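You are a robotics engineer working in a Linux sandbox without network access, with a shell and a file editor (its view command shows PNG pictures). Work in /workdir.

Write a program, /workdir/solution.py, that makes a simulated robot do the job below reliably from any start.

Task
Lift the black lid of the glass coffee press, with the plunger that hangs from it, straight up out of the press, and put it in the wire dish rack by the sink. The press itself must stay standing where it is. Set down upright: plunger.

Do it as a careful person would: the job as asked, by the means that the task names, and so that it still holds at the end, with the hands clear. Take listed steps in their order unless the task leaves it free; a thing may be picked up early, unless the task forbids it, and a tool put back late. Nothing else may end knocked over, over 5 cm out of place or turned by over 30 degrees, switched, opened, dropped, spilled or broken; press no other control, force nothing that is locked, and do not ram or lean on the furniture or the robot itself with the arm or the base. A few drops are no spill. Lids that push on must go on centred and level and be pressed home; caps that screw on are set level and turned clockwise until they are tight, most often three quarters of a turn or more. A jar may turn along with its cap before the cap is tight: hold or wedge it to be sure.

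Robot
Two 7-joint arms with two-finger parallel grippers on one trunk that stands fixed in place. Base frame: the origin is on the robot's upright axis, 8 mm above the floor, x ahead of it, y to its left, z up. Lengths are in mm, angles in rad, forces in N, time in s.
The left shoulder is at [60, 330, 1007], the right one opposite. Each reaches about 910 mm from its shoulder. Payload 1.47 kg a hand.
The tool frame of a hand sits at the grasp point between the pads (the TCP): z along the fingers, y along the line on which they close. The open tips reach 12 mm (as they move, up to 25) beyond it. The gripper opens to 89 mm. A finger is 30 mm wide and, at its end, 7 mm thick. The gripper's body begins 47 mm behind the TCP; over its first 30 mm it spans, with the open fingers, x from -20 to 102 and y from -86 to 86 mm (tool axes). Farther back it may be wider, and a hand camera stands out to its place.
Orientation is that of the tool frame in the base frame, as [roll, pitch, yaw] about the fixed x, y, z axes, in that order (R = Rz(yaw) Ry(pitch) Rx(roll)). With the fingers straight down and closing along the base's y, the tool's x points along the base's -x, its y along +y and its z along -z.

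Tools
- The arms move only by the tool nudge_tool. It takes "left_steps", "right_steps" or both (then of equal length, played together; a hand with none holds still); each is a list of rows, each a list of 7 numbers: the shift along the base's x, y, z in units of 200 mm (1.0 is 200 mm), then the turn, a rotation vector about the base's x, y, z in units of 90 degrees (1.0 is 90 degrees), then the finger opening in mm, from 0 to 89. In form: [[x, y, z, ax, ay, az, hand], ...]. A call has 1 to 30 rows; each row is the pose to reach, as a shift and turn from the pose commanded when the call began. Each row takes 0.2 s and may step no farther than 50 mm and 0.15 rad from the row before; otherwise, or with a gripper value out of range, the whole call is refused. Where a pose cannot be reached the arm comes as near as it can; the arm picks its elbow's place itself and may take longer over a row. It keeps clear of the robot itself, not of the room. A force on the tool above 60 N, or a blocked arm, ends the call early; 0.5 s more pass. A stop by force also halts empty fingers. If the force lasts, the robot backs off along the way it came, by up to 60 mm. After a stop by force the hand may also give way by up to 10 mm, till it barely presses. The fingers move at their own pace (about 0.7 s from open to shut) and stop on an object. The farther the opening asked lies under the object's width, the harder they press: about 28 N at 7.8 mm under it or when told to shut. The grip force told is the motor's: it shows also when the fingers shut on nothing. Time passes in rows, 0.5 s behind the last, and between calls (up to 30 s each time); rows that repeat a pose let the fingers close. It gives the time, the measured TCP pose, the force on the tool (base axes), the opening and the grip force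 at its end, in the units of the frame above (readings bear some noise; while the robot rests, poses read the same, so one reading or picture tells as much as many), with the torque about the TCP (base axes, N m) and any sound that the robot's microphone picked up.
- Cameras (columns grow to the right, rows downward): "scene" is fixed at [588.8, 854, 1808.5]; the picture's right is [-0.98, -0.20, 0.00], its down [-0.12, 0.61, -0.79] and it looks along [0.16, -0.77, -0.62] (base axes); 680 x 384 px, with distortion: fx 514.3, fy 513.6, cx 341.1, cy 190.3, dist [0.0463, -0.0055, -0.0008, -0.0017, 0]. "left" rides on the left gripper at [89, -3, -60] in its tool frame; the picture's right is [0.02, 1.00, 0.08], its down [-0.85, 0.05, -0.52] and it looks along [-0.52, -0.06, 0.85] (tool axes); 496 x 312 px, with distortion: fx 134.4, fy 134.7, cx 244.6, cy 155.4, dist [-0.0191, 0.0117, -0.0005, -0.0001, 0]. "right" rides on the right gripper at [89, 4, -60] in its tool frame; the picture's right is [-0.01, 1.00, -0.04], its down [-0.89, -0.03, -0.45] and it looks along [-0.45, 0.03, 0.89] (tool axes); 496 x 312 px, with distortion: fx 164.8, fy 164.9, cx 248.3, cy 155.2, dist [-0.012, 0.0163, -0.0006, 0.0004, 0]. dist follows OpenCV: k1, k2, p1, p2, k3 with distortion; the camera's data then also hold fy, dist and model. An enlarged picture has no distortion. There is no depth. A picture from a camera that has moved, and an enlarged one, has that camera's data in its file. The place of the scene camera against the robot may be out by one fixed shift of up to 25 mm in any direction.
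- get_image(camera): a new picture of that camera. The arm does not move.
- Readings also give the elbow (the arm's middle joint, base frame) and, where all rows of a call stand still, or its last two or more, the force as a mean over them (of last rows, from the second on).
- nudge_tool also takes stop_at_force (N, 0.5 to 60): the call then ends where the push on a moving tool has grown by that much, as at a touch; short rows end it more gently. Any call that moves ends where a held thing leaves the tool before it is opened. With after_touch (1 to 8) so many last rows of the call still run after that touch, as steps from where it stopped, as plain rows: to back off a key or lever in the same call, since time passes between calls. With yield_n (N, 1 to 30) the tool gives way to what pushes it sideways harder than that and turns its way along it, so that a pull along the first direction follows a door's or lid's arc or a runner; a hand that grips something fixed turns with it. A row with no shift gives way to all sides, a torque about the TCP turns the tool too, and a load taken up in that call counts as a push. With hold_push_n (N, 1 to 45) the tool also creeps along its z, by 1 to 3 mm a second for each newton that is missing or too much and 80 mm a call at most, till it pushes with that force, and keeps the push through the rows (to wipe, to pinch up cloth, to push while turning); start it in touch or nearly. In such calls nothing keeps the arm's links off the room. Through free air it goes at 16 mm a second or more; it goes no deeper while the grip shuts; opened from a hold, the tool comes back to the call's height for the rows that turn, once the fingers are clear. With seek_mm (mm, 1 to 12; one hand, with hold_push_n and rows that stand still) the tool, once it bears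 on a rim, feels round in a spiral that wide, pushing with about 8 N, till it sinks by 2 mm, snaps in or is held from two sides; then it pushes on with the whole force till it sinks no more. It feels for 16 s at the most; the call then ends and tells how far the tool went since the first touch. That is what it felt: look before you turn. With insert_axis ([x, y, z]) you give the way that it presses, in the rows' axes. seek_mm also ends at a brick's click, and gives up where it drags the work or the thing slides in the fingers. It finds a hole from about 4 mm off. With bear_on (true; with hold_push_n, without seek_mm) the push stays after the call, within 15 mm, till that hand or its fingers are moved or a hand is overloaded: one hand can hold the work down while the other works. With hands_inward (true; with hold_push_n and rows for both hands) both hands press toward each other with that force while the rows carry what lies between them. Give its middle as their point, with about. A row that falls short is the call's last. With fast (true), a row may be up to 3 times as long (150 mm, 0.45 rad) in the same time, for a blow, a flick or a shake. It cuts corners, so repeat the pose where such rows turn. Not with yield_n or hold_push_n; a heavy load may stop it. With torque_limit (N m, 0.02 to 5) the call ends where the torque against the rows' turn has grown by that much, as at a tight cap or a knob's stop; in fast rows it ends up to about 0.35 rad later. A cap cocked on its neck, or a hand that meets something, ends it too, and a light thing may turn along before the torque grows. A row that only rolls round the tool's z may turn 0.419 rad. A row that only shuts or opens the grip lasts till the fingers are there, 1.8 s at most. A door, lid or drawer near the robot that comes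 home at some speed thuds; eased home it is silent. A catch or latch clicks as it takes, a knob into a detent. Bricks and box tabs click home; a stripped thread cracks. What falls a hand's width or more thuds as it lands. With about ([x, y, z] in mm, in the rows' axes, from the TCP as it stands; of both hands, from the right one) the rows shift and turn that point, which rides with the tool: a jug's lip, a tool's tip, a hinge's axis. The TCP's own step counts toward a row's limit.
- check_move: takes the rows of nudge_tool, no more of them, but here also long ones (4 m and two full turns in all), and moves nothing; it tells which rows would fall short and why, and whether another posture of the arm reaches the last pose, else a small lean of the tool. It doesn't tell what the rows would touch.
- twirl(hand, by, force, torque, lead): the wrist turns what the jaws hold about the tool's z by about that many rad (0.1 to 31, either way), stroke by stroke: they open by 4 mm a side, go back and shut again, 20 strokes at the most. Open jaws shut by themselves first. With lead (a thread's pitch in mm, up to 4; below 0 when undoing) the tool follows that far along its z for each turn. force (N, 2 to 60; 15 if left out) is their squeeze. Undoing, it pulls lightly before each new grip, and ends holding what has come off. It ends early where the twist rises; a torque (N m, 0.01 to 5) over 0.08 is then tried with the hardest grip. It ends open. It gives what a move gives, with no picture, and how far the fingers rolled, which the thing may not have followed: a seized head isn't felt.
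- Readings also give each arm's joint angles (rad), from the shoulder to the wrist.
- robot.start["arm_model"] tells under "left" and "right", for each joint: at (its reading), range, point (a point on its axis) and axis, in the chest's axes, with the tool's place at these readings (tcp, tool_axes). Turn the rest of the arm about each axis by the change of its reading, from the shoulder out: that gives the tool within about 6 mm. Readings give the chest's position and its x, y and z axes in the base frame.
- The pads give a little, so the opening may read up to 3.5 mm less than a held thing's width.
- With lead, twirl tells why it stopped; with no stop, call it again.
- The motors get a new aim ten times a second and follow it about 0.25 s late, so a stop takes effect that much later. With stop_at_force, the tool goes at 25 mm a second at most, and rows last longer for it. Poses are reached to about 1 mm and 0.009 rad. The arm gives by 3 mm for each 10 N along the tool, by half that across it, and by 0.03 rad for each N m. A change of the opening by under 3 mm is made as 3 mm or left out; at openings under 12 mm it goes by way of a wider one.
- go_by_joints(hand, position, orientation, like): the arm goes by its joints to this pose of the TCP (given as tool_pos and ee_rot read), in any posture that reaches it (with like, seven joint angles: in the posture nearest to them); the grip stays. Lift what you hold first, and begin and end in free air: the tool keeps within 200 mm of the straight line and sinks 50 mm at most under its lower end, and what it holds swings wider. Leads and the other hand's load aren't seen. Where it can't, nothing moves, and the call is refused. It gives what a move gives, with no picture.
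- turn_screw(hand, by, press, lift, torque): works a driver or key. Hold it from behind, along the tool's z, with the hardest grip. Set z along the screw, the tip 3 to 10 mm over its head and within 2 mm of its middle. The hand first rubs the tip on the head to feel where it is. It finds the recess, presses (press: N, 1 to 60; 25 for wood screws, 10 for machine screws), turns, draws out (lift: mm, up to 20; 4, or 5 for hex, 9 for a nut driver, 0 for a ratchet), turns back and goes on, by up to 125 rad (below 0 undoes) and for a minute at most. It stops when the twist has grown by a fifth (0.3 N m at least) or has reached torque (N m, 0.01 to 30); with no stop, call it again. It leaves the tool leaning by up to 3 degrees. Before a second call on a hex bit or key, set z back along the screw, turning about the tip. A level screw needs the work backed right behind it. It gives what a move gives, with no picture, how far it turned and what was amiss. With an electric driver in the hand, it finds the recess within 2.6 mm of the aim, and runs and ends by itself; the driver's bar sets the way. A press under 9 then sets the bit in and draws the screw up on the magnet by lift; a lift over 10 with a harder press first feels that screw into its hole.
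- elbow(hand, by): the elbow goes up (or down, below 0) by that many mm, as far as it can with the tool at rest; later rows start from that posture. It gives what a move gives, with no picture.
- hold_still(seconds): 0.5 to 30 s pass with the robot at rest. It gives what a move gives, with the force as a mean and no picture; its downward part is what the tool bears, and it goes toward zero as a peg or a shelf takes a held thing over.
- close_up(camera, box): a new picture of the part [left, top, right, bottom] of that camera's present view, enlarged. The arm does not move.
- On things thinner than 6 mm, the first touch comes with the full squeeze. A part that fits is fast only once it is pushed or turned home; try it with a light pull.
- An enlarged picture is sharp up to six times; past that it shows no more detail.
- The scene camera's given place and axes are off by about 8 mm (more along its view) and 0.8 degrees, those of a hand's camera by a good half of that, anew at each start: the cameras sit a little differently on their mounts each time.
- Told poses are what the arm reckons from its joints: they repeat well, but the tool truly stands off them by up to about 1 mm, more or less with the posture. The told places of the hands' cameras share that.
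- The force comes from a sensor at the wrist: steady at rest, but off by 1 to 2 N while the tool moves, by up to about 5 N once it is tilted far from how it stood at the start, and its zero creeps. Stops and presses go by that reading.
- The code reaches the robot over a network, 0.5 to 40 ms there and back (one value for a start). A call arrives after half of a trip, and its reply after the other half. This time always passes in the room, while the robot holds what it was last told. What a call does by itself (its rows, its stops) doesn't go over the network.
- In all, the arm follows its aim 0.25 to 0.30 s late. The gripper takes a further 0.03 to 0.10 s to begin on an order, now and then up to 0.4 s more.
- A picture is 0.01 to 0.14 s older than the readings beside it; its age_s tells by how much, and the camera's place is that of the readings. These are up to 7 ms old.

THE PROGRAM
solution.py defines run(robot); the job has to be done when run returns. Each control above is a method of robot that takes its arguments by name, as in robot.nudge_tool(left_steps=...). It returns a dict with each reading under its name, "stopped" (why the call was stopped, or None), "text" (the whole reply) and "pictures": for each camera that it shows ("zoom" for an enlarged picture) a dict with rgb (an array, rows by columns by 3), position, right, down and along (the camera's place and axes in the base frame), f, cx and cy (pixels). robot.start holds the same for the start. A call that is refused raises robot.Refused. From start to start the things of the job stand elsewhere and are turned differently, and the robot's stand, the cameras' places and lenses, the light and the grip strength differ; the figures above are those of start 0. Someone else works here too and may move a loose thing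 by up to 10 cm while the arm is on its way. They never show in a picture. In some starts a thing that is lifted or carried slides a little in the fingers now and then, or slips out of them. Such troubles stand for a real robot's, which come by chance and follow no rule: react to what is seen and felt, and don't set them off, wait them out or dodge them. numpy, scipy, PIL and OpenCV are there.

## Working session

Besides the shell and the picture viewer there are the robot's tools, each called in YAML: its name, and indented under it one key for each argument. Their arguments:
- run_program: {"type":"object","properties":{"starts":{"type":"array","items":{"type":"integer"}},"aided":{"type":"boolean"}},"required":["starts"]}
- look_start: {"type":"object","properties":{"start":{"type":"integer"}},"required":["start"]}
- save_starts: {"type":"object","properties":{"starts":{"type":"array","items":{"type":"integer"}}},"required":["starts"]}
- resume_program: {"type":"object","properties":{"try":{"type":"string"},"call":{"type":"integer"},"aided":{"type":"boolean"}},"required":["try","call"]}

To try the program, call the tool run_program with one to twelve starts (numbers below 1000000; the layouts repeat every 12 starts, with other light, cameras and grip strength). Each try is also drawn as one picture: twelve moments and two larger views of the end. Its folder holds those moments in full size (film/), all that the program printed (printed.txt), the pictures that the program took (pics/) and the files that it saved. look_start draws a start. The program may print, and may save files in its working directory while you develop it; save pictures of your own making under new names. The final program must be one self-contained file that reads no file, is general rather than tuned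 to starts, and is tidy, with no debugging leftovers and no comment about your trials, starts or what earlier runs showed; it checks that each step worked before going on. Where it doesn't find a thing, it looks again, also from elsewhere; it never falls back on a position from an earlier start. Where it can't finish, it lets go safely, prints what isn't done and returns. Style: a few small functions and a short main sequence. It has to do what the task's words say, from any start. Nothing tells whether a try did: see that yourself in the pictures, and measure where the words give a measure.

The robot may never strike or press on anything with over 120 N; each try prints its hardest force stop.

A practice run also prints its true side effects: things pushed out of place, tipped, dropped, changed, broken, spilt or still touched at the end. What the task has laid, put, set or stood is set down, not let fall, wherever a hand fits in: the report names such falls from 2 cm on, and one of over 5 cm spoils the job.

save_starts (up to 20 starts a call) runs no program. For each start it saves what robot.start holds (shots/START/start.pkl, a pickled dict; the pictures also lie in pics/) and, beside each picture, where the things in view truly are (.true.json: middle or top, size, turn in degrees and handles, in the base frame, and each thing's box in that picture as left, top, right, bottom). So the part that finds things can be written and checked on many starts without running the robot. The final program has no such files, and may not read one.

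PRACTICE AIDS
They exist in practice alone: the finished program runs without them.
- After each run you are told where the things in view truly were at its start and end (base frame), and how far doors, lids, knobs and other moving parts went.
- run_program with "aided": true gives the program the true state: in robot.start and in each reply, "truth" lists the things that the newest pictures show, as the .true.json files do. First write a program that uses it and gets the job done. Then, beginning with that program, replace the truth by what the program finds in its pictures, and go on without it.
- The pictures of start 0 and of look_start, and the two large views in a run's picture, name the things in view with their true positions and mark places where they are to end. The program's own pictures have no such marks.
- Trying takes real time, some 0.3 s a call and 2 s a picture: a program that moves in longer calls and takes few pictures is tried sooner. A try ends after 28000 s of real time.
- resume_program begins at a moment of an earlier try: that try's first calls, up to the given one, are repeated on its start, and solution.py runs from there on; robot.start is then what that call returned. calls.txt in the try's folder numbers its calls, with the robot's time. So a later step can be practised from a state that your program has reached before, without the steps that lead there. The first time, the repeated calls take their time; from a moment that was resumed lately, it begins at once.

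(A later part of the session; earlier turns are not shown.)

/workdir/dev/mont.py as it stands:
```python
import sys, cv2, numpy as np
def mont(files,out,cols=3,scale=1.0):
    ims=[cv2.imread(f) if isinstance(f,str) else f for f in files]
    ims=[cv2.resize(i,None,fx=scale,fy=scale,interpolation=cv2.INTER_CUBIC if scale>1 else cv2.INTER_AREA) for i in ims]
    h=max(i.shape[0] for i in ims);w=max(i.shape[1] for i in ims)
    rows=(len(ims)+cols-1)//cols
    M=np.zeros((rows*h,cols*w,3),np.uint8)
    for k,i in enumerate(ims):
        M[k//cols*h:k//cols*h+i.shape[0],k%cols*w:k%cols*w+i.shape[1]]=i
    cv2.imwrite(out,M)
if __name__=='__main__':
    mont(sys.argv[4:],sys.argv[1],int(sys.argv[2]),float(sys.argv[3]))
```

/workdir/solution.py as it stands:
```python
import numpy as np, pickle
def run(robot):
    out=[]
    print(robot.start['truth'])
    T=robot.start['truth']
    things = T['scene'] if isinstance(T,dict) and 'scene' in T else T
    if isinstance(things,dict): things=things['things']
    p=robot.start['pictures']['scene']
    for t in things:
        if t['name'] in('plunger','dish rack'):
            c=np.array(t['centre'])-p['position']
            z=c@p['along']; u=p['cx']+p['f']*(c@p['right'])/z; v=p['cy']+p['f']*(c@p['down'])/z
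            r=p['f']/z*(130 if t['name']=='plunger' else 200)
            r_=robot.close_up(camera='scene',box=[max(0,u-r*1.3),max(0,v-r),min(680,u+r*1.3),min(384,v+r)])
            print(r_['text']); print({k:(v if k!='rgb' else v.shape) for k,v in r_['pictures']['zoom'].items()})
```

run_program:
  starts: [3,11,7]
  aided: true

```text
start 3: the program ran to its end; ended at 0 s after 2 calls; force stops 0; side effects: none; picture: runs/002_start3/film.png
truly, at the start (base frame, mm): plunger middle [739.0, 307.0, 987.0], turned -100.0 degrees; dish rack middle [887.0, -81.0, 911.0], turned 97.0 degrees; coffee press middle [735.0, 282.0, 951.0], turned -100.0 degrees
truly, at the end (base frame, mm): plunger middle [739.0, 307.0, 987.0], turned -100.0 degrees; dish rack middle [887.0, -81.0, 911.0], turned 97.0 degrees; coffee press middle [735.0, 282.0, 951.0], turned -100.0 degrees
[{'name': 'plunger', 'centre': [739.0, 307.0, 987.0], 'size': [95.0, 95.0, 196.0], 'yaw': -100.0, 'tilt': 0, 'foot_top_z': [889.0, 1085.0], 'handles': [[739.0, 307.0, 1077.0]]}, {'name': 'dish rack', 'centre': [887.0, -81.0, 911.0], 'size': [360.0, 300.0, 110.0], 'yaw': 97.0, 'tilt': 0, 'foot_top_z': [856.0, 966.0]}, {'name': 'coffee press', 'centre': [735.0, 282.0, 951.0], 'size': [149.0, 93.0, 167.0], 'yaw': -100.0, 'tilt': 0, 'foot_top_z': [868.0, 1035.0], 'handles': [[723.0, 215.0, 960.0]]}]
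4.03 times; it has an f, cx and cy of its own
{'position': array([ 600.8, -551.5, 1709. ]), 'right': array([0.9999, 0.0159, 0.    ]), 'down': array([ 0.012 , -0.7555, -0.655 ]), 'along': array([-0.0104,  0.6549, -0.7556]), 'f': 1643.5, 'cx': 115.6, 'cy': 449.8, 'age_s': 0.039, 'rgb': (385, 680, 3)}
2.15 times; it has an f, cx and cy of its own
{'position': array([ 600.8, -551.5, 1709. ]), 'right': array([0.9999, 0.0159, 0.    ]), 'down': array([ 0.012 , -0.7555, -0.655 ]), 'along': array([-0.0104,  0.6549, -0.7556]), 'f': 879.3, 'cx': 61.1, 'cy': 28.4, 'age_s': 0.035, 'rgb': (385, 680, 3)}

start 11: the program ran to its end; ended at 0 s after 2 calls; force stops 0; side effects: none; picture: runs/002_start11/film.png
truly, at the start (base frame, mm): plunger middle [754.0, 283.0, 991.0], turned -96.0 degrees; dish rack middle [855.0, -82.0, 911.0], turned -11.0 degrees; coffee press middle [751.0, 256.0, 954.0], turned -96.0 degrees
truly, at the end (base frame, mm): plunger middle [754.0, 283.0, 991.0], turned -96.0 degrees; dish rack middle [855.0, -82.0, 911.0], turned -11.0 degrees; coffee press middle [751.0, 256.0, 954.0], turned -96.0 degrees
[{'name': 'plunger', 'centre': [754.0, 283.0, 991.0], 'size': [98.0, 98.0, 203.0], 'yaw': -96.0, 'tilt': 0, 'foot_top_z': [890.0, 1092.0], 'handles': [[754.0, 283.0, 1084.0]]}, {'name': 'dish rack', 'centre': [855.0, -82.0, 911.0], 'size': [360.0, 300.0, 110.0], 'yaw': -11.0, 'tilt': 0, 'foot_top_z': [856.0, 966.0]}, {'name': 'coffee press', 'centre': [751.0, 256.0, 954.0], 'size': [154.0, 96.0, 173.0], 'yaw': -96.0, 'tilt': 0, 'foot_top_z': [868.0, 1041.0], 'handles': [[744.0, 186.0, 963.0]]}]
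2.72 times; it has an f, cx and cy of its own
{'position': array([ 499.3,  999.1, 1638.7]), 'right': array([-0.999 , -0.0451,  0.    ]), 'down': array([-0.022 ,  0.4871, -0.8731]), 'along': array([ 0.0394, -0.8722, -0.4876]), 'f': 1426.3, 'cx': 671.8, 'cy': -121.6, 'age_s': 0.023, 'rgb': (385, 680, 3)}
2.41 times; it has an f, cx and cy of its own
{'position': array([ 499.3,  999.1, 1638.7]), 'right': array([-0.999 , -0.0451,  0.    ]), 'down': array([-0.022 ,  0.4871, -0.8731]), 'along': array([ 0.0394, -0.8722, -0.4876]), 'f': 1261.8, 'cx': 633.4, 'cy': 95.2, 'age_s': 0.033, 'rgb': (385, 680, 3)}

start 7: the program ran to its end; ended at 0 s after 2 calls; force stops 0; side effects: none; picture: runs/002_start7/film.png
truly, at the start (base frame, mm): plunger middle [732.0, 176.0, 988.0], turned -86.0 degrees; dish rack middle [765.0, -210.0, 916.0], turned 91.0 degrees; coffee press middle [733.0, 151.0, 954.0], turned -86.0 degrees
truly, at the end (base frame, mm): plunger middle [732.0, 176.0, 988.0], turned -86.0 degrees; dish rack middle [765.0, -210.0, 916.0], turned 91.0 degrees; coffee press middle [733.0, 151.0, 954.0], turned -86.0 degrees
[{'name': 'plunger', 'centre': [732.0, 176.0, 988.0], 'size': [92.0, 92.0, 190.0], 'yaw': -86.0, 'tilt': 0, 'foot_top_z': [893.0, 1083.0], 'handles': [[732.0, 176.0, 1075.0]]}, {'name': 'dish rack', 'centre': [765.0, -210.0, 916.0], 'size': [360.0, 300.0, 110.0], 'yaw': 91.0, 'tilt': 0, 'foot_top_z': [861.0, 971.0]}, {'name': 'coffee press', 'centre': [733.0, 151.0, 954.0], 'size': [145.0, 90.0, 162.0], 'yaw': -86.0, 'tilt': 0, 'foot_top_z': [873.0, 1035.0], 'handles': [[738.0, 85.0, 962.0]]}]
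3.65 times; it has an f, cx and cy of its own
{'position': array([ 545.1,  642.8, 1938. ]), 'right': array([-0.9936,  0.1128,  0.    ]), 'down': array([ 0.0944,  0.8321, -0.5466]), 'along': array([-0.0616, -0.5431, -0.8374]), 'f': 1540.6, 'cx': 692.6, 'cy': -27.0, 'age_s': 0.015, 'rgb': (385, 680, 3)}
2.98 times; it has an f, cx and cy of its own
{'position': array([ 545.1,  642.8, 1938. ]), 'right': array([-0.9936,  0.1128,  0.    ]), 'down': array([ 0.0944,  0.8321, -0.5466]), 'along': array([-0.0616, -0.5431, -0.8374]), 'f': 1259.6, 'cx': 642.4, 'cy': 317.4, 'age_s': 0.012, 'rgb': (385, 680, 3)}
```

```bash
cd /workdir; ls -R runs/002_start3; python3 dev/mont.py dev/m1.png 2 1.4 runs/002_start{3,11,7}/pics/*zoom*.png
```

```text
runs/002_start3:
calls.txt
film
film.png
pics
printed.txt
solution.py

runs/002_start3/film:
00_0s.png
01_0s.png
02_0s.png
03_0s.png
04_0s.png
05_0s.png
06_0s.png
07_0s.png
08_0s.png
09_0s.png
10_0s.png
11_0s.png

runs/002_start3/pics:
000_left.json
000_left.png
000_right.json
000_right.png
000_scene.json
000_scene.png
001_zoom.json
001_zoom.png
002_zoom.json
002_zoom.png
```

View /workdir/dev/m1.png

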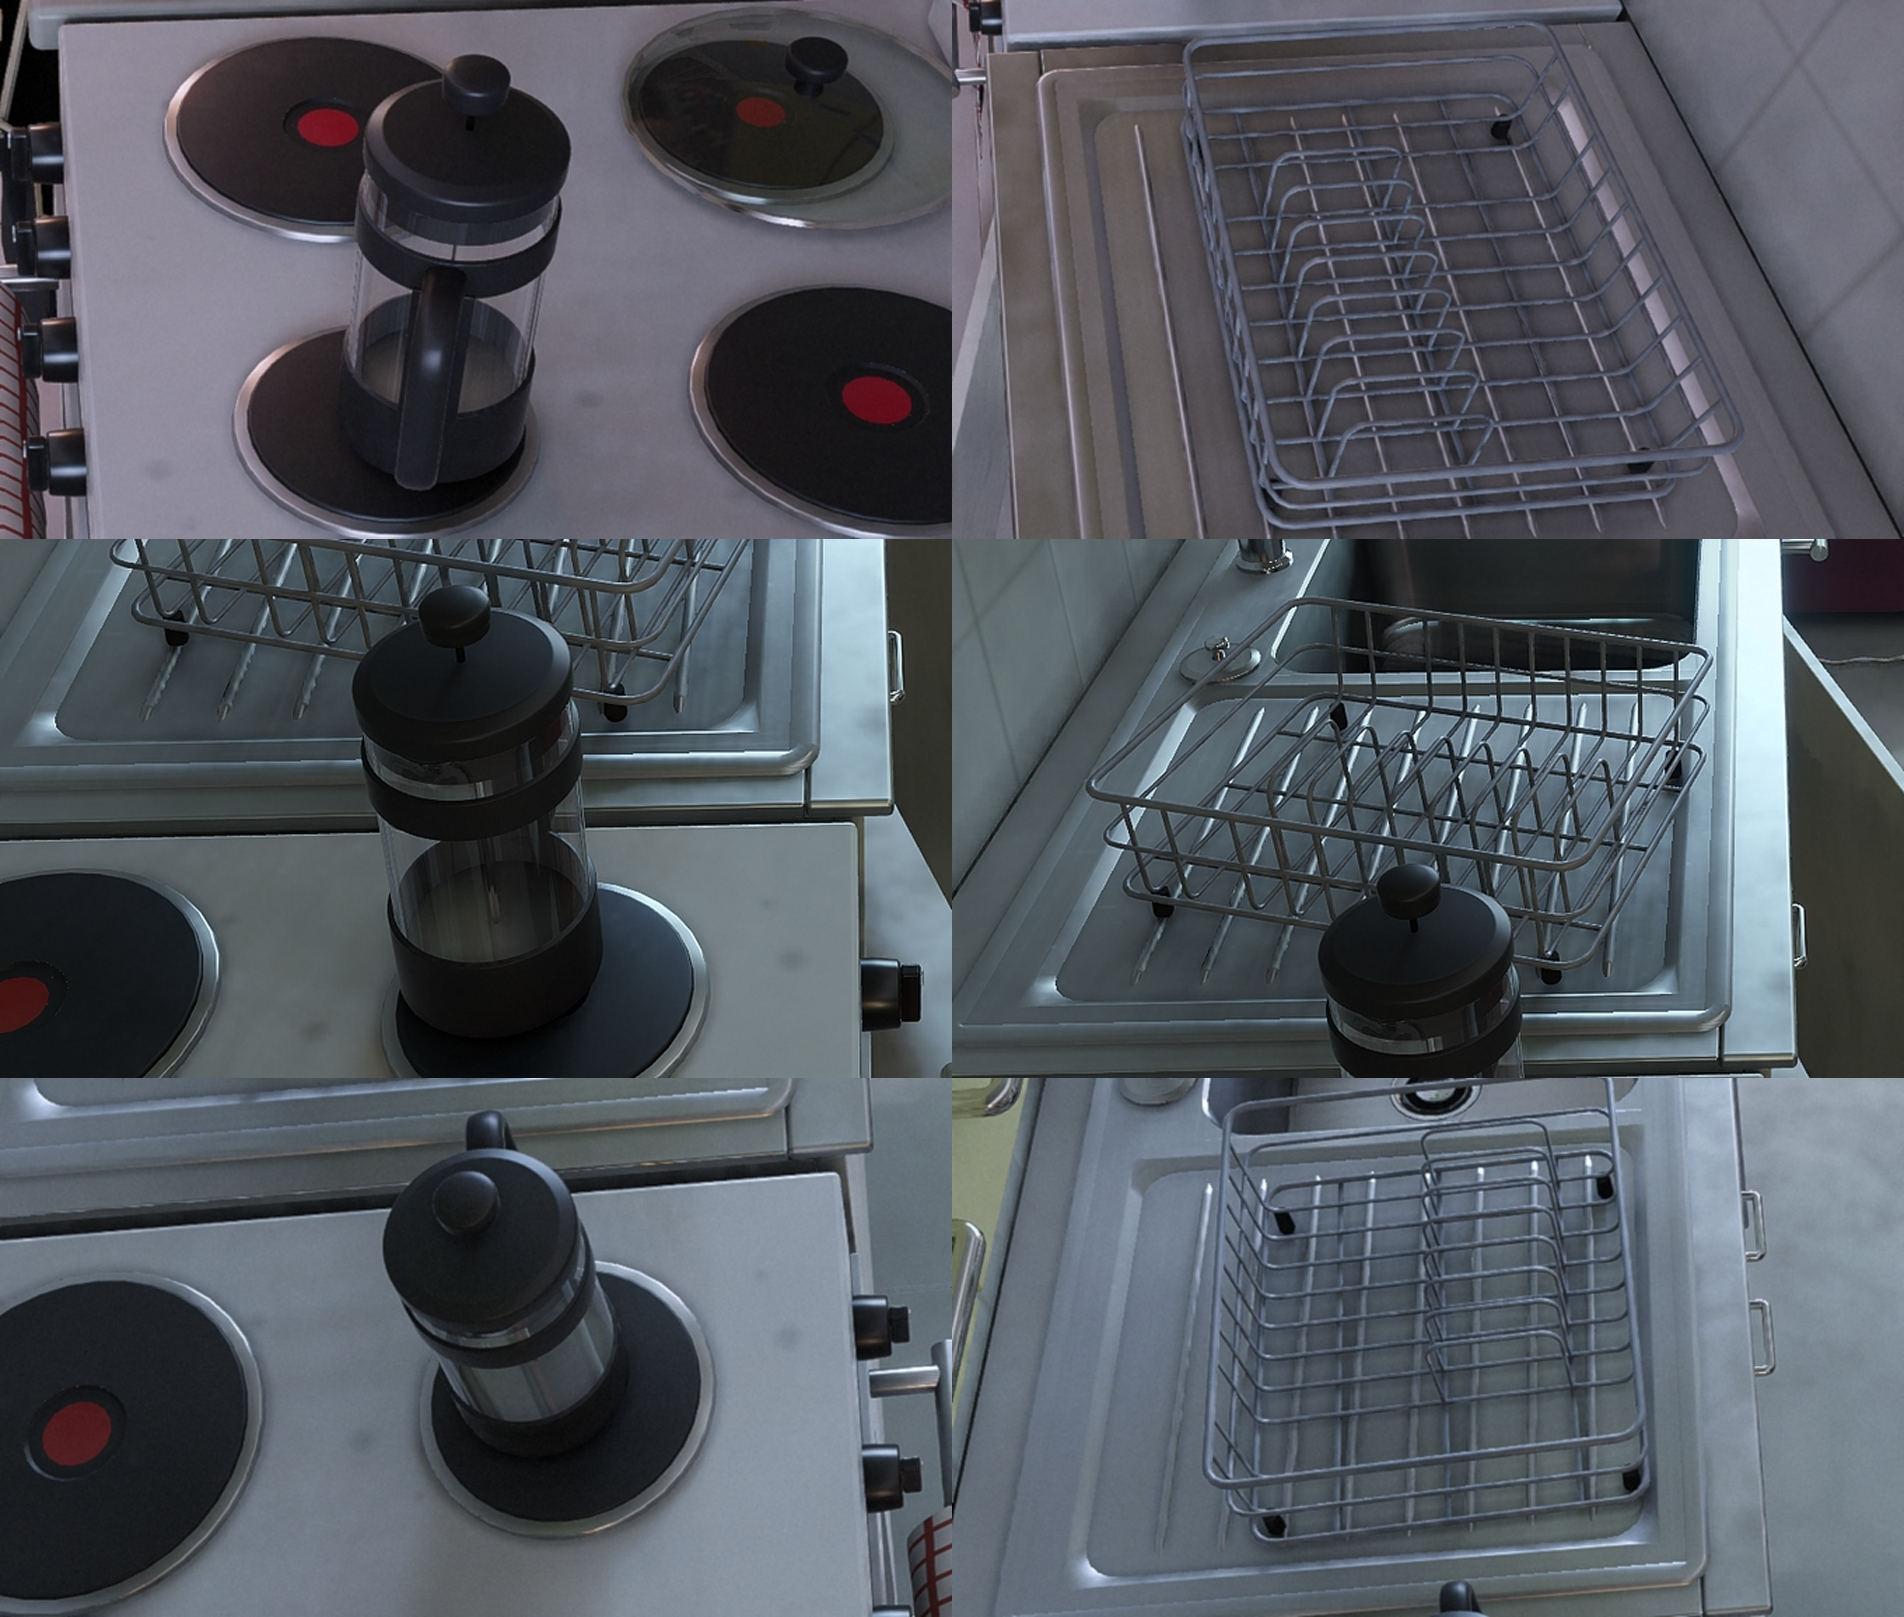

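```bash
cd /workdir && cat > dev/kin.py <<'E'
import numpy as np, pickle, json
from scipy.spatial.transform import Rotation as Rot
from scipy.optimize import least_squares
def load(s): return pickle.load(open(f'/workdir/shots/{s}/start.pkl','rb'))
def truth(s): return {t['name']:t for t in json.load(open(f'/workdir/shots/{s}/pics/000_scene.true.json'))['things']}
class Arm:
    def __init__(s,start,hand):
        m=start['arm_model'][hand]; s.q0=np.array(m['at']); s.rng=np.array(m['range'])
        c=np.array(start['chest position'])
        s.p=np.array(m['point'])+c; s.a=np.array(m['axis']); s.a/=np.linalg.norm(s.a,axis=1)[:,None]
        s.tcp=np.array(m['tcp'])+c; s.R=np.array(m['tool_axes']).T
    def fk(s,q,pts=False):
        R=np.eye(3);t=np.zeros(3);P=[]
        for i in range(7):
            P.append(R@s.p[i]+t)
            Ri=Rot.from_rotvec(s.a[i]*(q[i]-s.q0[i])).as_matrix()
            t=t+R@(s.p[i]-Ri@s.p[i]); R=R@Ri
        if pts: return np.array(P)
        return R@s.tcp+t,R@s.R
    def ik(s,p,R,q=None):
        q=s.q0 if q is None else q
        def f(x):
            a,b=s.fk(x); return np.r_[a-p,300*Rot.from_matrix(b@R.T).as_rotvec(),0.3*(x-q)]
        r=least_squares(f,np.clip(q,s.rng[:,0]+1e-3,s.rng[:,1]-1e-3),bounds=s.rng.T)
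        return r.x,np.linalg.norm(r.fun[:6])
def aim(head,dip):
    z=np.array([np.cos(head)*np.cos(dip),np.sin(head)*np.cos(dip),-np.sin(dip)])
    y=np.array([np.sin(head),-np.cos(head),0]); return np.c_[np.cross(y,z),y,z]
if __name__=='__main__':
    st=load(0); A=Arm(st,'left')
    print([np.linalg.norm(A.p[i]-A.p[j]).round(1) for i,j in((1,3),(3,4),(4,6))], A.R.T@(A.p[4]-A.tcp))
    for dip in (0,10,17,25,35,45,60,90):
      out=[]
      for z in (1070,1250):
        q=np.array([0,0.5,0,1.8,0,0.3,0]);best=0
        for r in range(600,930,4):
            q,e=A.ik(np.array([60+r,330,z]),aim(0,np.radians(dip)),q)
            if e<0.5: best=r;qb=q
        out.append((z,best,qb.round(2),A.fk(qb,True)[[3,4],2].round()))
      print(dip,out)
    for s in range(12):
        T=truth(s);k=np.array(T['plunger']['handles'][0]);r=T['dish rack'];y=np.radians(r['yaw'])
        Rz=np.array([[np.cos(y),-np.sin(y)],[np.sin(y),np.cos(y)]])
        sp=np.array([r['centre'][:2]+Rz@[u,-55] for u in np.linspace(-100,100,21)])
        print(s,r['yaw'],'knob L/R',[np.linalg.norm(k[:2]-[60,sy]).round() for sy in(330,-330)],'flat L/R',[np.linalg.norm(sp-[60,sy],axis=1).min().round() for sy in(330,-330)],'centre',[np.linalg.norm(np.array(r['centre'][:2])-[60,sy]).round() for sy in(330,-330)])
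E
python3 dev/kin.py
```

```text
[np.float64(297.6), np.float64(351.1), np.float64(123.3)] [  56.59198  -50.71294 -246.805  ]
0 [(1070, 896, array([-0.  ,  1.41,  0.  ,  0.4 , -0.  , -0.24, -0.  ]), array([1001.,  994.])), (1250, 872, array([-0.  ,  1.05,  0.  ,  0.55, -0.  , -0.03,  0.  ]), array([1107., 1174.]))]
10 [(1070, 904, array([-0.  ,  1.31,  0.  ,  0.47, -0.  , -0.03,  0.  ]), array([1033., 1038.])), (1250, 868, array([-0.  ,  0.98,  0.  ,  0.55, -0.01,  0.22,  0.  ]), array([1127., 1218.]))]
17 [(1070, 904, array([-0.  ,  1.27,  0.  ,  0.44, -0.  ,  0.15,  0.  ]), array([1043., 1069.])), (1250, 860, array([ 0.  ,  0.99, -0.  ,  0.45,  0.  ,  0.44, -0.  ]), array([1125., 1249.]))]
25 [(1070, 896, array([-0.  ,  1.17,  0.  ,  0.52, -0.  ,  0.31,  0.  ]), array([1072., 1105.])), (1250, 840, array([-0.  ,  0.87, -0.  ,  0.55,  0.  ,  0.59, -0.  ]), array([1156., 1285.]))]
35 [(1070, 876, array([ 0.  ,  1.07, -0.  ,  0.59,  0.  ,  0.52, -0.  ]), array([1102., 1149.])), (1250, 808, array([-0.  ,  0.82, -0.  ,  0.51,  0.  ,  0.86, -0.  ]), array([1170., 1329.]))]
45 [(1070, 848, array([-0.  ,  1.01, -0.  ,  0.58,  0.  ,  0.77, -0.  ]), array([1119., 1191.])), (1250, 764, array([-0.  ,  0.73, -0.  ,  0.53,  0.  ,  1.1 , -0.  ]), array([1191., 1371.]))]
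60 [(1070, 792, array([-0.  ,  0.97, -0.  ,  0.49,  0.  ,  1.16, -0.  ]), array([1130., 1246.])), (1250, 684, array([-0.  ,  0.64, -0.  ,  0.5 ,  0.  ,  1.48, -0.  ]), array([1211., 1426.]))]
90 [(1070, 644, array([-0.  ,  0.81, -0.  ,  0.56,  0.  ,  1.78, -0.  ]), array([1171., 1317.])), (1250, 0, array([-0.  ,  0.81, -0.  ,  0.56,  0.  ,  1.78, -0.  ]), array([1171., 1317.]))]
0 -13.0 knob L/R [np.float64(702.0), np.float64(866.0)] flat L/R [np.float64(887.0), np.float64(708.0)] centre [np.float64(959.0), np.float64(822.0)]
1 26.0 knob L/R [np.float64(673.0), np.float64(872.0)] flat L/R [np.float64(943.0), np.float64(750.0)] centre [np.float64(945.0), np.float64(830.0)]
2 1.0 knob L/R [np.float64(694.0), np.float64(847.0)] flat L/R [np.float64(903.0), np.float64(709.0)] centre [np.float64(950.0), np.float64(816.0)]
3 97.0 knob L/R [np.float64(679.0), np.float64(931.0)] flat L/R [np.float64(921.0), np.float64(907.0)] centre [np.float64(923.0), np.float64(864.0)]
4 -174.0 knob L/R [np.float64(688.0), np.float64(873.0)] flat L/R [np.float64(807.0), np.float64(676.0)] centre [np.float64(919.0), np.float64(768.0)]
5 107.0 knob L/R [np.float64(702.0), np.float64(911.0)] flat L/R [np.float64(955.0), np.float64(891.0)] centre [np.float64(990.0), np.float64(845.0)]
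6 22.0 knob L/R [np.float64(633.0), np.float64(860.0)] flat L/R [np.float64(886.0), np.float64(658.0)] centre [np.float64(887.0), np.float64(743.0)]
7 91.0 knob L/R [np.float64(689.0), np.float64(841.0)] flat L/R [np.float64(876.0), np.float64(762.0)] centre [np.float64(888.0), np.float64(715.0)]
8 -175.0 knob L/R [np.float64(660.0), np.float64(855.0)] flat L/R [np.float64(832.0), np.float64(669.0)] centre [np.float64(943.0), np.float64(764.0)]
9 176.0 knob L/R [np.float64(657.0), np.float64(835.0)] flat L/R [np.float64(769.0), np.float64(583.0)] centre [np.float64(882.0), np.float64(666.0)]
10 -154.0 knob L/R [np.float64(673.0), np.float64(864.0)] flat L/R [np.float64(853.0), np.float64(694.0)] centre [np.float64(949.0), np.float64(805.0)]
11 -11.0 knob L/R [np.float64(696.0), np.float64(926.0)] flat L/R [np.float64(819.0), np.float64(719.0)] centre [np.float64(895.0), np.float64(833.0)]
```

```bash
cd /workdir && cat > dev/base.py <<'E'
import numpy as np, cv2, pickle
from scipy.spatial.transform import Rotation as Rot
from scipy.optimize import least_squares
def aim(head,dip):
    z=np.array([np.cos(head)*np.cos(dip),np.sin(head)*np.cos(dip),-np.sin(dip)])
    y=np.array([np.sin(head),-np.cos(head),0]); return np.c_[np.cross(y,z),y,z]
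class Hand:
    def __init__(s,robot,name):
        s.robot=robot;s.name=name;s.last=robot.start;s.gap=89.0
        s.p=np.array(s.read('tool_pos'),float); s.R=Rot.from_euler('xyz',s.read('ee_rot')).as_matrix()
        s.shoulder=np.array([60,330 if name=='left' else -330,1007.])
    def read(s,k): return s.last[s.name+'_'+k]
    def sync(s):
        s.p=np.array(s.read('tool_pos'),float); s.R=Rot.from_euler('xyz',s.read('ee_rot')).as_matrix()
    def head(s,p): return np.arctan2(p[1]-s.shoulder[1],p[0]-s.shoulder[0])
    def joints(s,p,R):
        h=s.head(p)*(-1 if s.name=='left' else 1)
        s.last=s.robot.go_by_joints(hand=s.name,position=list(map(float,p)),orientation=Rot.from_matrix(R).as_euler('xyz').tolist(),like=[h,0,0,2.0,0,-0.3,0])
        s.p=np.array(p,float);s.R=R;s.say('joints')
    def move(s,p=None,R=None,gap=None,step=40,turn=0.12,hold=0,**kw):
        p=s.p if p is None else np.array(p,float);R=s.R if R is None else R
        if gap is not None: s.gap=gap
        d=p-s.p;w=Rot.from_matrix(R@s.R.T).as_rotvec()
        n=int(min(30-hold,max(1,np.ceil(np.linalg.norm(d)/step),np.ceil(np.linalg.norm(w)/turn))))
        rows=[[*map(float,d*k/n/200),*map(float,w*k/n/(np.pi/2)),float(s.gap)] for k in list(range(1,n+1))+[n]*hold]
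        s.last=s.robot.nudge_tool(**{s.name+'_steps':rows},**kw)
        s.p=p;s.R=R
        s.say('move')
        if s.last['stopped']: s.sync()
    def say(s,w):
        print(s.name,w,'t',s.last['t'],'aim',s.p.round(1),'at',s.read('tool_pos'),'rot',s.read('ee_rot'),'F',s.read('force'),'T',s.read('ft_torque'),'gap',s.read('finger_gap'),s.read('grip_force'),'q',s.read('joint angles'),s.last['stopped'],list(s.last['pictures']))
def project(pic,P):
    c=np.asarray(P,float)-pic['position'];z=c@pic['along']
    return np.stack([pic['cx']+pic['f']*(c@pic['right'])/z,pic['cy']+pic['f']*(c@pic['down'])/z],-1)
def zoom(robot,cam,pic,c,r):
    u,v=project(pic,c);h,w=pic['rgb'].shape[:2]
    r=pic['f']*r/((np.array(c)-pic['position'])@pic['along']);r=min(r,h/2);rw=r*w/h
    u=np.clip(u,rw,w-rw);v=np.clip(v,r,h-r)
    return robot.close_up(camera=cam,box=[float(u-rw),float(v-r),float(u+rw),float(v+r)])['pictures']['zoom']
E
cat dev/base.py > solution.py; cat >> solution.py <<'E'
def run(robot):
    T={t['name']:t for t in robot.start['truth']}
    k=np.array(T['plunger']['handles'][0]);rc=np.array(T['dish rack']['centre'])
    L=Hand(robot,'left');R=Hand(robot,'right')
    L.joints([500,330,1180],aim(0,0.3))
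    pic=robot.get_image(camera='left')['pictures']['left']; zoom(robot,'left',pic,k-[0,0,80],150)
    R.joints([540,-250,1200],aim(0.16,0.45))
    pic=robot.get_image(camera='right')['pictures']['right']; zoom(robot,'right',pic,rc,200)
    R.move(rc+[-120,0,220],aim(R.head(rc),0.7))
    pic=robot.get_image(camera='right')['pictures']['right']; zoom(robot,'right',pic,rc,200)
    A=aim(L.head(k),0.15)
    L.move(k-A[:,2]*170-[0,0,80],A)
    pic=robot.get_image(camera='left')['pictures']['left']; zoom(robot,'left',pic,k-[0,0,20],50); zoom(robot,'left',pic,k-[0,0,90],130)
    L.move(k-A[:,2]*100+[0,0,10],A)
    pic=robot.get_image(camera='left')['pictures']['left']; zoom(robot,'left',pic,k-[0,0,20],60)
    print(L.last['text'])
E
```

```text
(no output)
```

run_program:
  starts: [7]
  aided: true

```text
start 7: the program ran to its end; ended at 12 s after 16 calls; force stops 0; side effects: none; picture: runs/003_start7/film.png
truly, at the start (base frame, mm): plunger middle [732.0, 176.0, 988.0], turned -86.0 degrees; dish rack middle [765.0, -210.0, 916.0], turned 91.0 degrees; coffee press middle [733.0, 151.0, 954.0], turned -86.0 degrees
truly, at the end (base frame, mm): plunger middle [732.0, 176.0, 988.0], turned -86.0 degrees; dish rack middle [765.0, -210.0, 916.0], turned 91.0 degrees; coffee press middle [733.0, 151.0, 954.0], turned -86.0 degrees; cooker front right knob middle [555.0, 232.0, 810.0], turned to 180.0 degrees (shut 180.0, open 0.0); cooker oven dial middle [551.0, 141.0, 810.0], turned to -0.0 degrees (shut 0.0, open 260.0); cooker back right knob middle [558.0, 323.0, 810.0], turned to 180.0 degrees (shut 180.0, open 0.0); cooker back left knob middle [561.0, 415.0, 810.0], turned to 180.0 degrees (shut 180.0, open 0.0); cooker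 front left knob middle [565.0, 506.0, 810.0], turned to 180.0 degrees (shut 180.0, open 0.0)
truly, parts that move: cooker back right knob turns from 180 (shut) to 0 (open) degrees: 180 at the start, 180 to 180 on the way, 180 at the end; cooker back left knob turns from 180 (shut) to 0 (open) degrees: 180 at the start, 180 to 180 on the way, 180 at the end; cooker front right knob turns from 180 (shut) to 0 (open) degrees: 180 at the start, 180 to 180 on the way, 180 at the end; cooker front left knob turns from 180 (shut) to 0 (open) degrees: 180 at the start, 180 to 180 on the way, 180 at the end; cooker oven dial turns from 0 (shut) to 260 (open) degrees: -0 at the start, -0 to -0 on the way, -0 at the end
left joints t 4.1 aim [ 500.  330. 1180.] at [500.2, 330.2, 1180.4] rot [-3.131, -1.269, -0.005] F [-1.0, 0.1, -0.1] T [-0.02, -0.04, -0.01] gap 88.8 0.1 q [0.003, -0.737, 0.129, 2.73, 0.569, -0.138, -0.454] None []
right joints t 7.6 aim [ 540. -250. 1200.] at [539.9, -250.5, 1199.9] rot [-3.14, -1.122, 0.159] F [0.5, 0.7, 0.9] T [-0.05, 0.15, -0.08] gap 88.8 0.0 q [0.147, -0.583, 0.021, 2.498, 0.035, 0.106, -0.023] None []
right move t 9.0 aim [ 645. -210. 1136.] at [645.9, -210.0, 1136.3] rot [3.14, -0.867, 0.166] F [0.5, 0.7, 1.0] T [-0.05, 0.15, -0.07] gap 88.8 0.1 q [0.065, -0.126, 0.134, 2.105, -0.054, 0.293, 0.086] None []
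left move t 10.8 aim [ 568.2  213.5 1020.4] at [568.3, 213.1, 1019.8] rot [-3.133, -1.419, -0.236] F [-0.9, -0.3, 0.4] T [0.01, 0.04, 0.08] gap 88.8 0.1 q [0.642, 0.164, -0.436, 2.707, -0.028, -1.134, 0.077] None []
left move t 12.1 aim [ 635.6  198.1 1099.9] at [635.5, 197.9, 1100.2] rot [-3.134, -1.417, -0.232] F [-0.8, 0.1, 0.1] T [-0.01, -0.01, 0.02] gap 88.8 0.1 q [0.635, 0.073, -0.426, 2.45, -0.026, -0.794, 0.045] None []
t: 12.1
left_tool_pos: [635.5, 197.9, 1100.2]
left_ee_rot: [-3.134, -1.417, -0.232]
left_force: [-0.8, 0.1, 0.1]
left_ft_torque: [-0.01, -0.01, 0.02]
left_finger_gap: 88.8
left_grip_force: 0.1
left_joint angles: [0.635, 0.073, -0.426, 2.45, -0.026, -0.794, 0.045]
left_elbow: [129.1, 305.9, 1295.9]
right_tool_pos: [645.1, -209.9, 1136.2]
right_ee_rot: [3.14, -0.869, 0.166]
right_force: [0.2, 0.2, 0.5]
right_ft_torque: [-0.01, 0.08, -0.02]
right_finger_gap: 88.8
right_grip_force: 0.1
right_joint angles: [0.066, -0.127, 0.133, 2.11, -0.054, 0.29, 0.086]
right_elbow: [74.1, -322.0, 1304.0]
left joints allow a turn about the tool's z of: [3.142, -2.967]
chest position: [0.0, -0.2, 1006.9]
chest axes: [[1.0, 0.0, 0.0], [0.0, 1.0, 0.0], [0.0, 0.0, 1.0]]
```

```bash
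cd /workdir && ls runs/003_start7/pics/*.png; python3 dev/mont.py dev/m1.png 3 1.3 $(ls runs/003_start7/pics/*.png | grep -v 000_)  runs/003_start7/film/11*; cat runs/003_start7/pics/00[12]*.json
```

```text
runs/003_start7/pics/000_left.png
runs/003_start7/pics/000_right.png
runs/003_start7/pics/000_scene.png
runs/003_start7/pics/002_left.png
runs/003_start7/pics/003_zoom.png
runs/003_start7/pics/006_right.png
runs/003_start7/pics/007_zoom.png
runs/003_start7/pics/009_right.png
runs/003_start7/pics/010_zoom.png
runs/003_start7/pics/012_left.png
runs/003_start7/pics/013_zoom.png
runs/003_start7/pics/014_zoom.png
runs/003_start7/pics/016_left.png
runs/003_start7/pics/017_zoom.png
{"position": [468.0, 335.9, 1278.3], "right": [0.0581, -0.998, 0.0235], "down": [-0.7096, -0.0578, -0.7022], "along": [0.7022, 0.0241, -0.7116], "f": 160.4, "cx": 258.8, "cy": 157.0, "fy": 160.3, "dist": [-0.0496, 0.0108, 0.0008, 0.0006, 0], "model": "radial", "age_s": 0.026}
```

View /workdir/dev/m1.png

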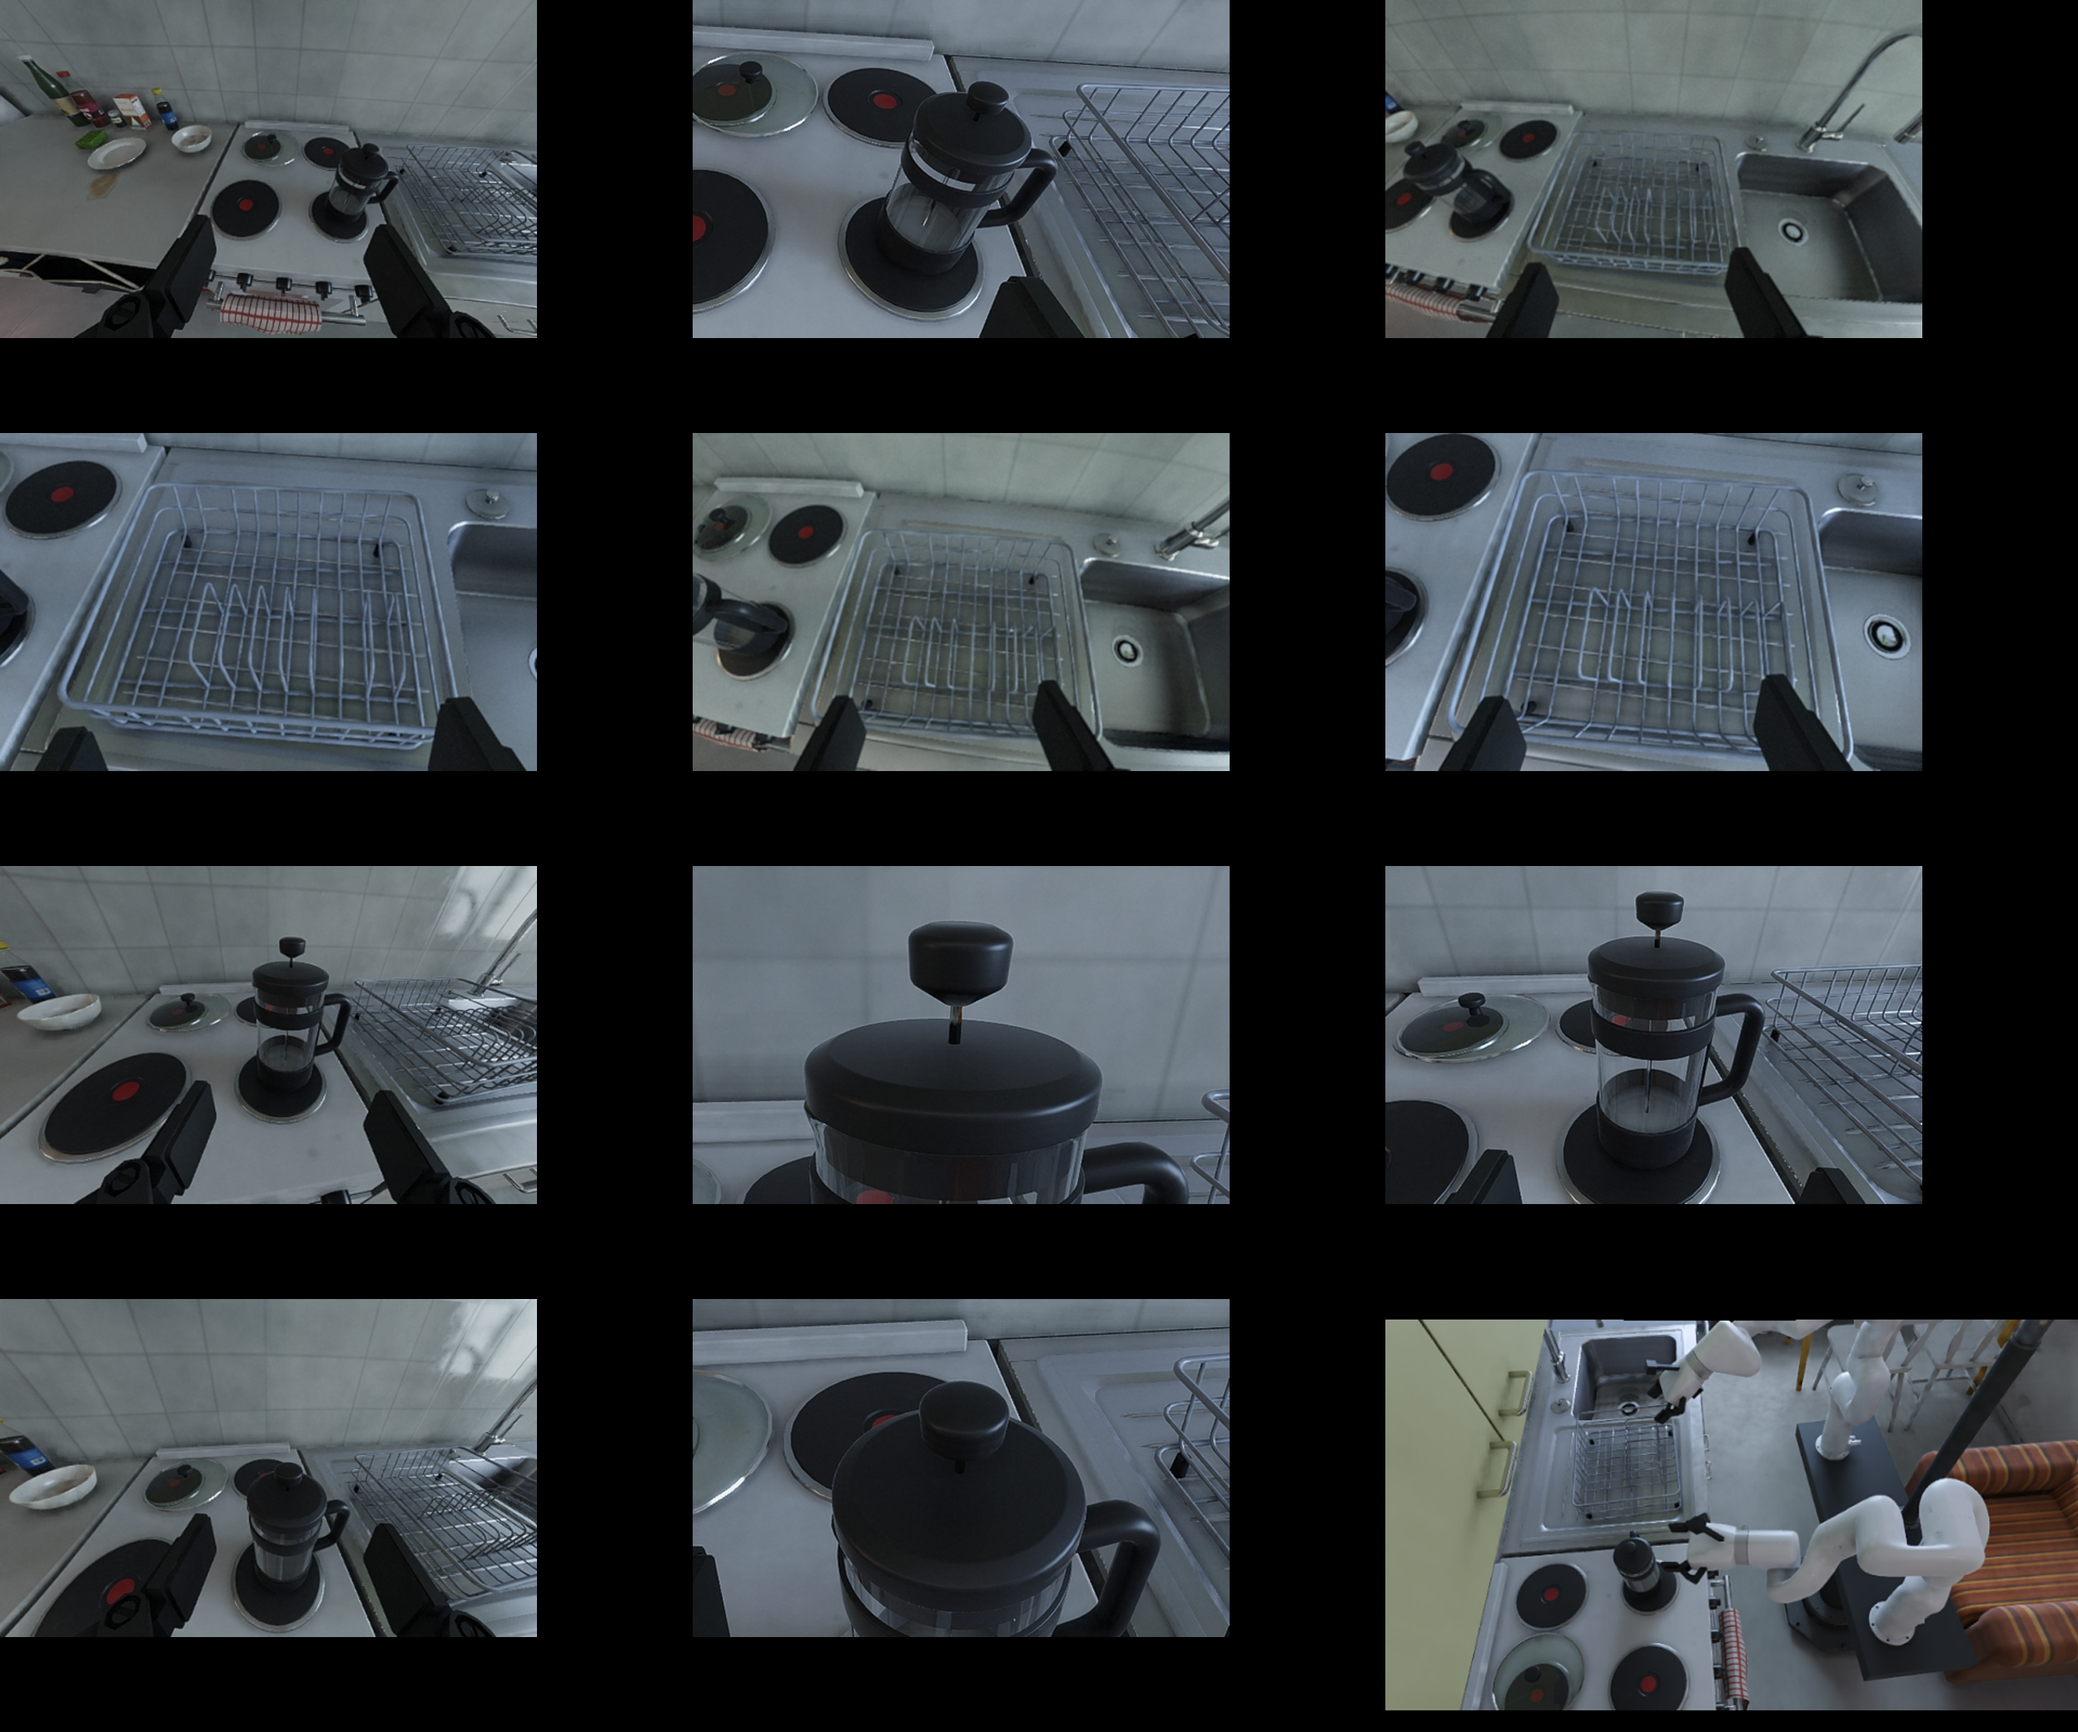

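```bash
cd /workdir && cat dev/base.py > solution.py; cat >> solution.py <<'E'
def tr(robot):
    r=robot.get_image(camera='scene')
    print('   TRUTH',[(t['name'],t['centre'],t.get('tilt'),t.get('yaw'),t.get('foot_top_z')) for t in r['truth'] if t['name'] in('plunger','coffee press','dish rack')])
def run(robot):
    T={t['name']:t for t in robot.start['truth']}
    k=np.array(T['plunger']['handles'][0]);rc=np.array(T['dish rack']['centre']);Ry=Rot.from_euler('z',T['dish rack']['yaw'],degrees=True).as_matrix()
    hang=k[2]-T['plunger']['foot_top_z'][0]
    L=Hand(robot,'left')
    L.joints([540,300,1180],aim(0,0.3))
    A=aim(L.head(k),0.25)
    L.move(k-A[:,2]*70,A)
    L.move(k,A,step=20,hold=2)
    L.move(gap=45); L.move(gap=15); L.move(hold=2)
    robot.get_image(camera='left')
    for dz in (3,8,20,50,100,140,180):
        L.move(k+[0,0,dz],step=8,hold=3)
    tr(robot); robot.get_image(camera='left')
    for loc in ([20,55],[115,55],[95,-55]):
        p=rc+Ry@[*loc,0]; p[2]=k[2]+180
        L.move([p[0],p[1],rc[2]+55+hang+30],aim(L.head(p),0.25),step=25,hold=3) if loc[0]!=20 else (L.move([700,-50,k[2]+180],aim(L.head(p),0.25),step=25),L.move([p[0],p[1],rc[2]+55+hang+30],step=25,hold=3))
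        L.move([p[0],p[1],rc[2]-55+20+hang],step=5,stop_at_force=3)
        print('   foot above rack base',L.read('tool_pos')[2]-hang-rc[2]+55)
        L.move(hold=2)
        tr(robot)
        if loc[1]>0: L.move([p[0],p[1],rc[2]+55+hang+30])
    L.move(gap=70); robot.get_image(camera='left'); L.move(L.p-L.R[:,2]*80+[0,0,20]); tr(robot)
E
sed -i "s/'rot',s.read('ee_rot'),//; s/,'q',s.read('joint angles')//; s/,list(s.last\['pictures'\])//" dev/base.py solution.py
```

```text
(no output)
```

run_program:
  starts: [7]
  aided: true

```text
start 7: the program ran to its end; ended at 57 s after 35 calls; force stops 0; side effects: none; picture: runs/004_start7/film.png
truly, at the start (base frame, mm): plunger middle [732.0, 176.0, 988.0], turned -86.0 degrees; dish rack middle [765.0, -210.0, 916.0], turned 91.0 degrees; coffee press middle [733.0, 151.0, 954.0], turned -86.0 degrees
truly, at the end (base frame, mm): plunger middle [817.0, -114.0, 980.0], turned -104.0 degrees; dish rack middle [765.0, -210.0, 916.0], turned 91.0 degrees; coffee press middle [733.0, 151.0, 954.0], turned -86.0 degrees; cooker oven dial middle [551.0, 141.0, 810.0], turned to -0.0 degrees (shut 0.0, open 260.0)
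truly, parts that move: cooker back right knob turns from 180 (shut) to 0 (open) degrees: 180 at the start, 180 to 180 on the way, 180 at the end; cooker front right knob turns from 180 (shut) to 0 (open) degrees: 180 at the start, 180 to 180 on the way, 180 at the end; cooker back left knob turns from 180 (shut) to 0 (open) degrees: 180 at the start, 180 to 180 on the way, 180 at the end; cooker oven dial turns from 0 (shut) to 260 (open) degrees: -0 at the start, -0 to -0 on the way, -0 at the end; cooker front left knob turns from 180 (shut) to 0 (open) degrees: 180 at the start, 180 to 180 on the way, 180 at the end
ger', [709.0, -191.0, 1055.0], 0, -112.0, [960.0, 1150.0]), ('dish rack', [765.0, -210.0, 916.0], 0, 91.0, [861.0, 971.0]), ('coffee press', [733.0, 151.0, 954.0], 0, -86.0, [873.0, 1035.0])]
left move t 35.7 aim [ 709.7 -191.  1183. ] at [710.3, -190.5, 1182.9] F [-0.5, 0.0, -0.7] T [0.03, 0.03, 0.06] gap 29.2 27.9 None
left move t 37.6 aim [ 708.  -96. 1183.] at [708.9, -96.1, 1183.0] F [-0.6, 0.3, -0.7] T [0.02, 0.03, 0.02] gap 29.2 27.7 None
left move t 43.3 aim [ 708.  -96. 1063.] at [708.8, -95.8, 1066.2] F [-0.4, 0.1, 0.6] T [0.0, 0.04, 0.04] gap 29.2 27.6 stopped in row 24 (left hand): the force on the tool changed by as much as was asked; the commanded pose now lies on the row's line, as far along as the tool got
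   foot above rack base 23.200000000000045
left move t 44.5 aim [ 708.8  -95.8 1066.2] at [708.7, -95.9, 1066.2] F [-0.5, 0.3, 0.4] T [0.02, 0.05, 0.03] gap 29.2 27.4 None
   TRUTH [('plunger', [708.0, -96.0, 980.0], 0, -107.0, [885.0, 1075.0]), ('dish rack', [765.0, -210.0, 916.0], 0, 91.0, [861.0, 971.0]), ('coffee press', [733.0, 151.0, 954.0], 0, -86.0, [873.0, 1035.0])]
left move t 45.8 aim [ 708.  -96. 1183.] at [707.1, -96.1, 1183.1] F [-0.7, -0.2, -0.4] T [0.07, 0.07, 0.07] gap 29.2 28.1 None
left move t 48.0 aim [ 818.3 -114.1 1183. ] at [817.5, -114.3, 1183.0] F [-0.4, 0.2, -0.7] T [0.02, 0.05, 0.01] gap 29.2 27.7 None
left move t 53.7 aim [ 818.3 -114.1 1063. ] at [817.7, -114.0, 1066.6] F [-0.7, 0.3, 1.4] T [0.03, 0.06, 0.03] gap 29.2 28.4 stopped in row 24 (left hand): the force on the tool changed by as much as was asked; the commanded pose now lies on the row's line, as far along as the tool got
   foot above rack base 23.59999999999991
left move t 54.9 aim [ 817.7 -114.  1066.6] at [817.8, -114.0, 1066.6] F [-0.8, 0.3, 0.9] T [0.03, 0.05, 0.03] gap 29.2 27.6 None
   TRUTH [('plunger', [817.0, -114.0, 980.0], 0, -104.0, [885.0, 1075.0]), ('dish rack', [765.0, -210.0, 916.0], 0, 91.0, [861.0, 971.0]), ('coffee press', [733.0, 151.0, 954.0], 0, -86.0, [873.0, 1035.0])]
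left move t 56.1 aim [ 817.7 -114.  1066.6] at [817.8, -114.0, 1066.3] F [-0.6, 0.1, 0.6] T [0.05, 0.06, 0.03] gap 70.0 0.1 None
left move t 57.4 aim [ 750.8  -74.8 1106.4] at [751.0, -75.4, 1106.6] F [-0.8, -0.1, 0.4] T [0.02, 0.01, 0.09] gap 70.0 0.0 None
   TRUTH [('plunger', [817.0, -114.0, 980.0], 0, -104.0, [885.0, 1075.0]), ('dish rack', [765.0, -210.0, 916.0], 0, 91.0, [861.0, 971.0]), ('coffee press', [733.0, 151.0, 954.0], 0, -86.0, [873.0, 1035.0])]
```

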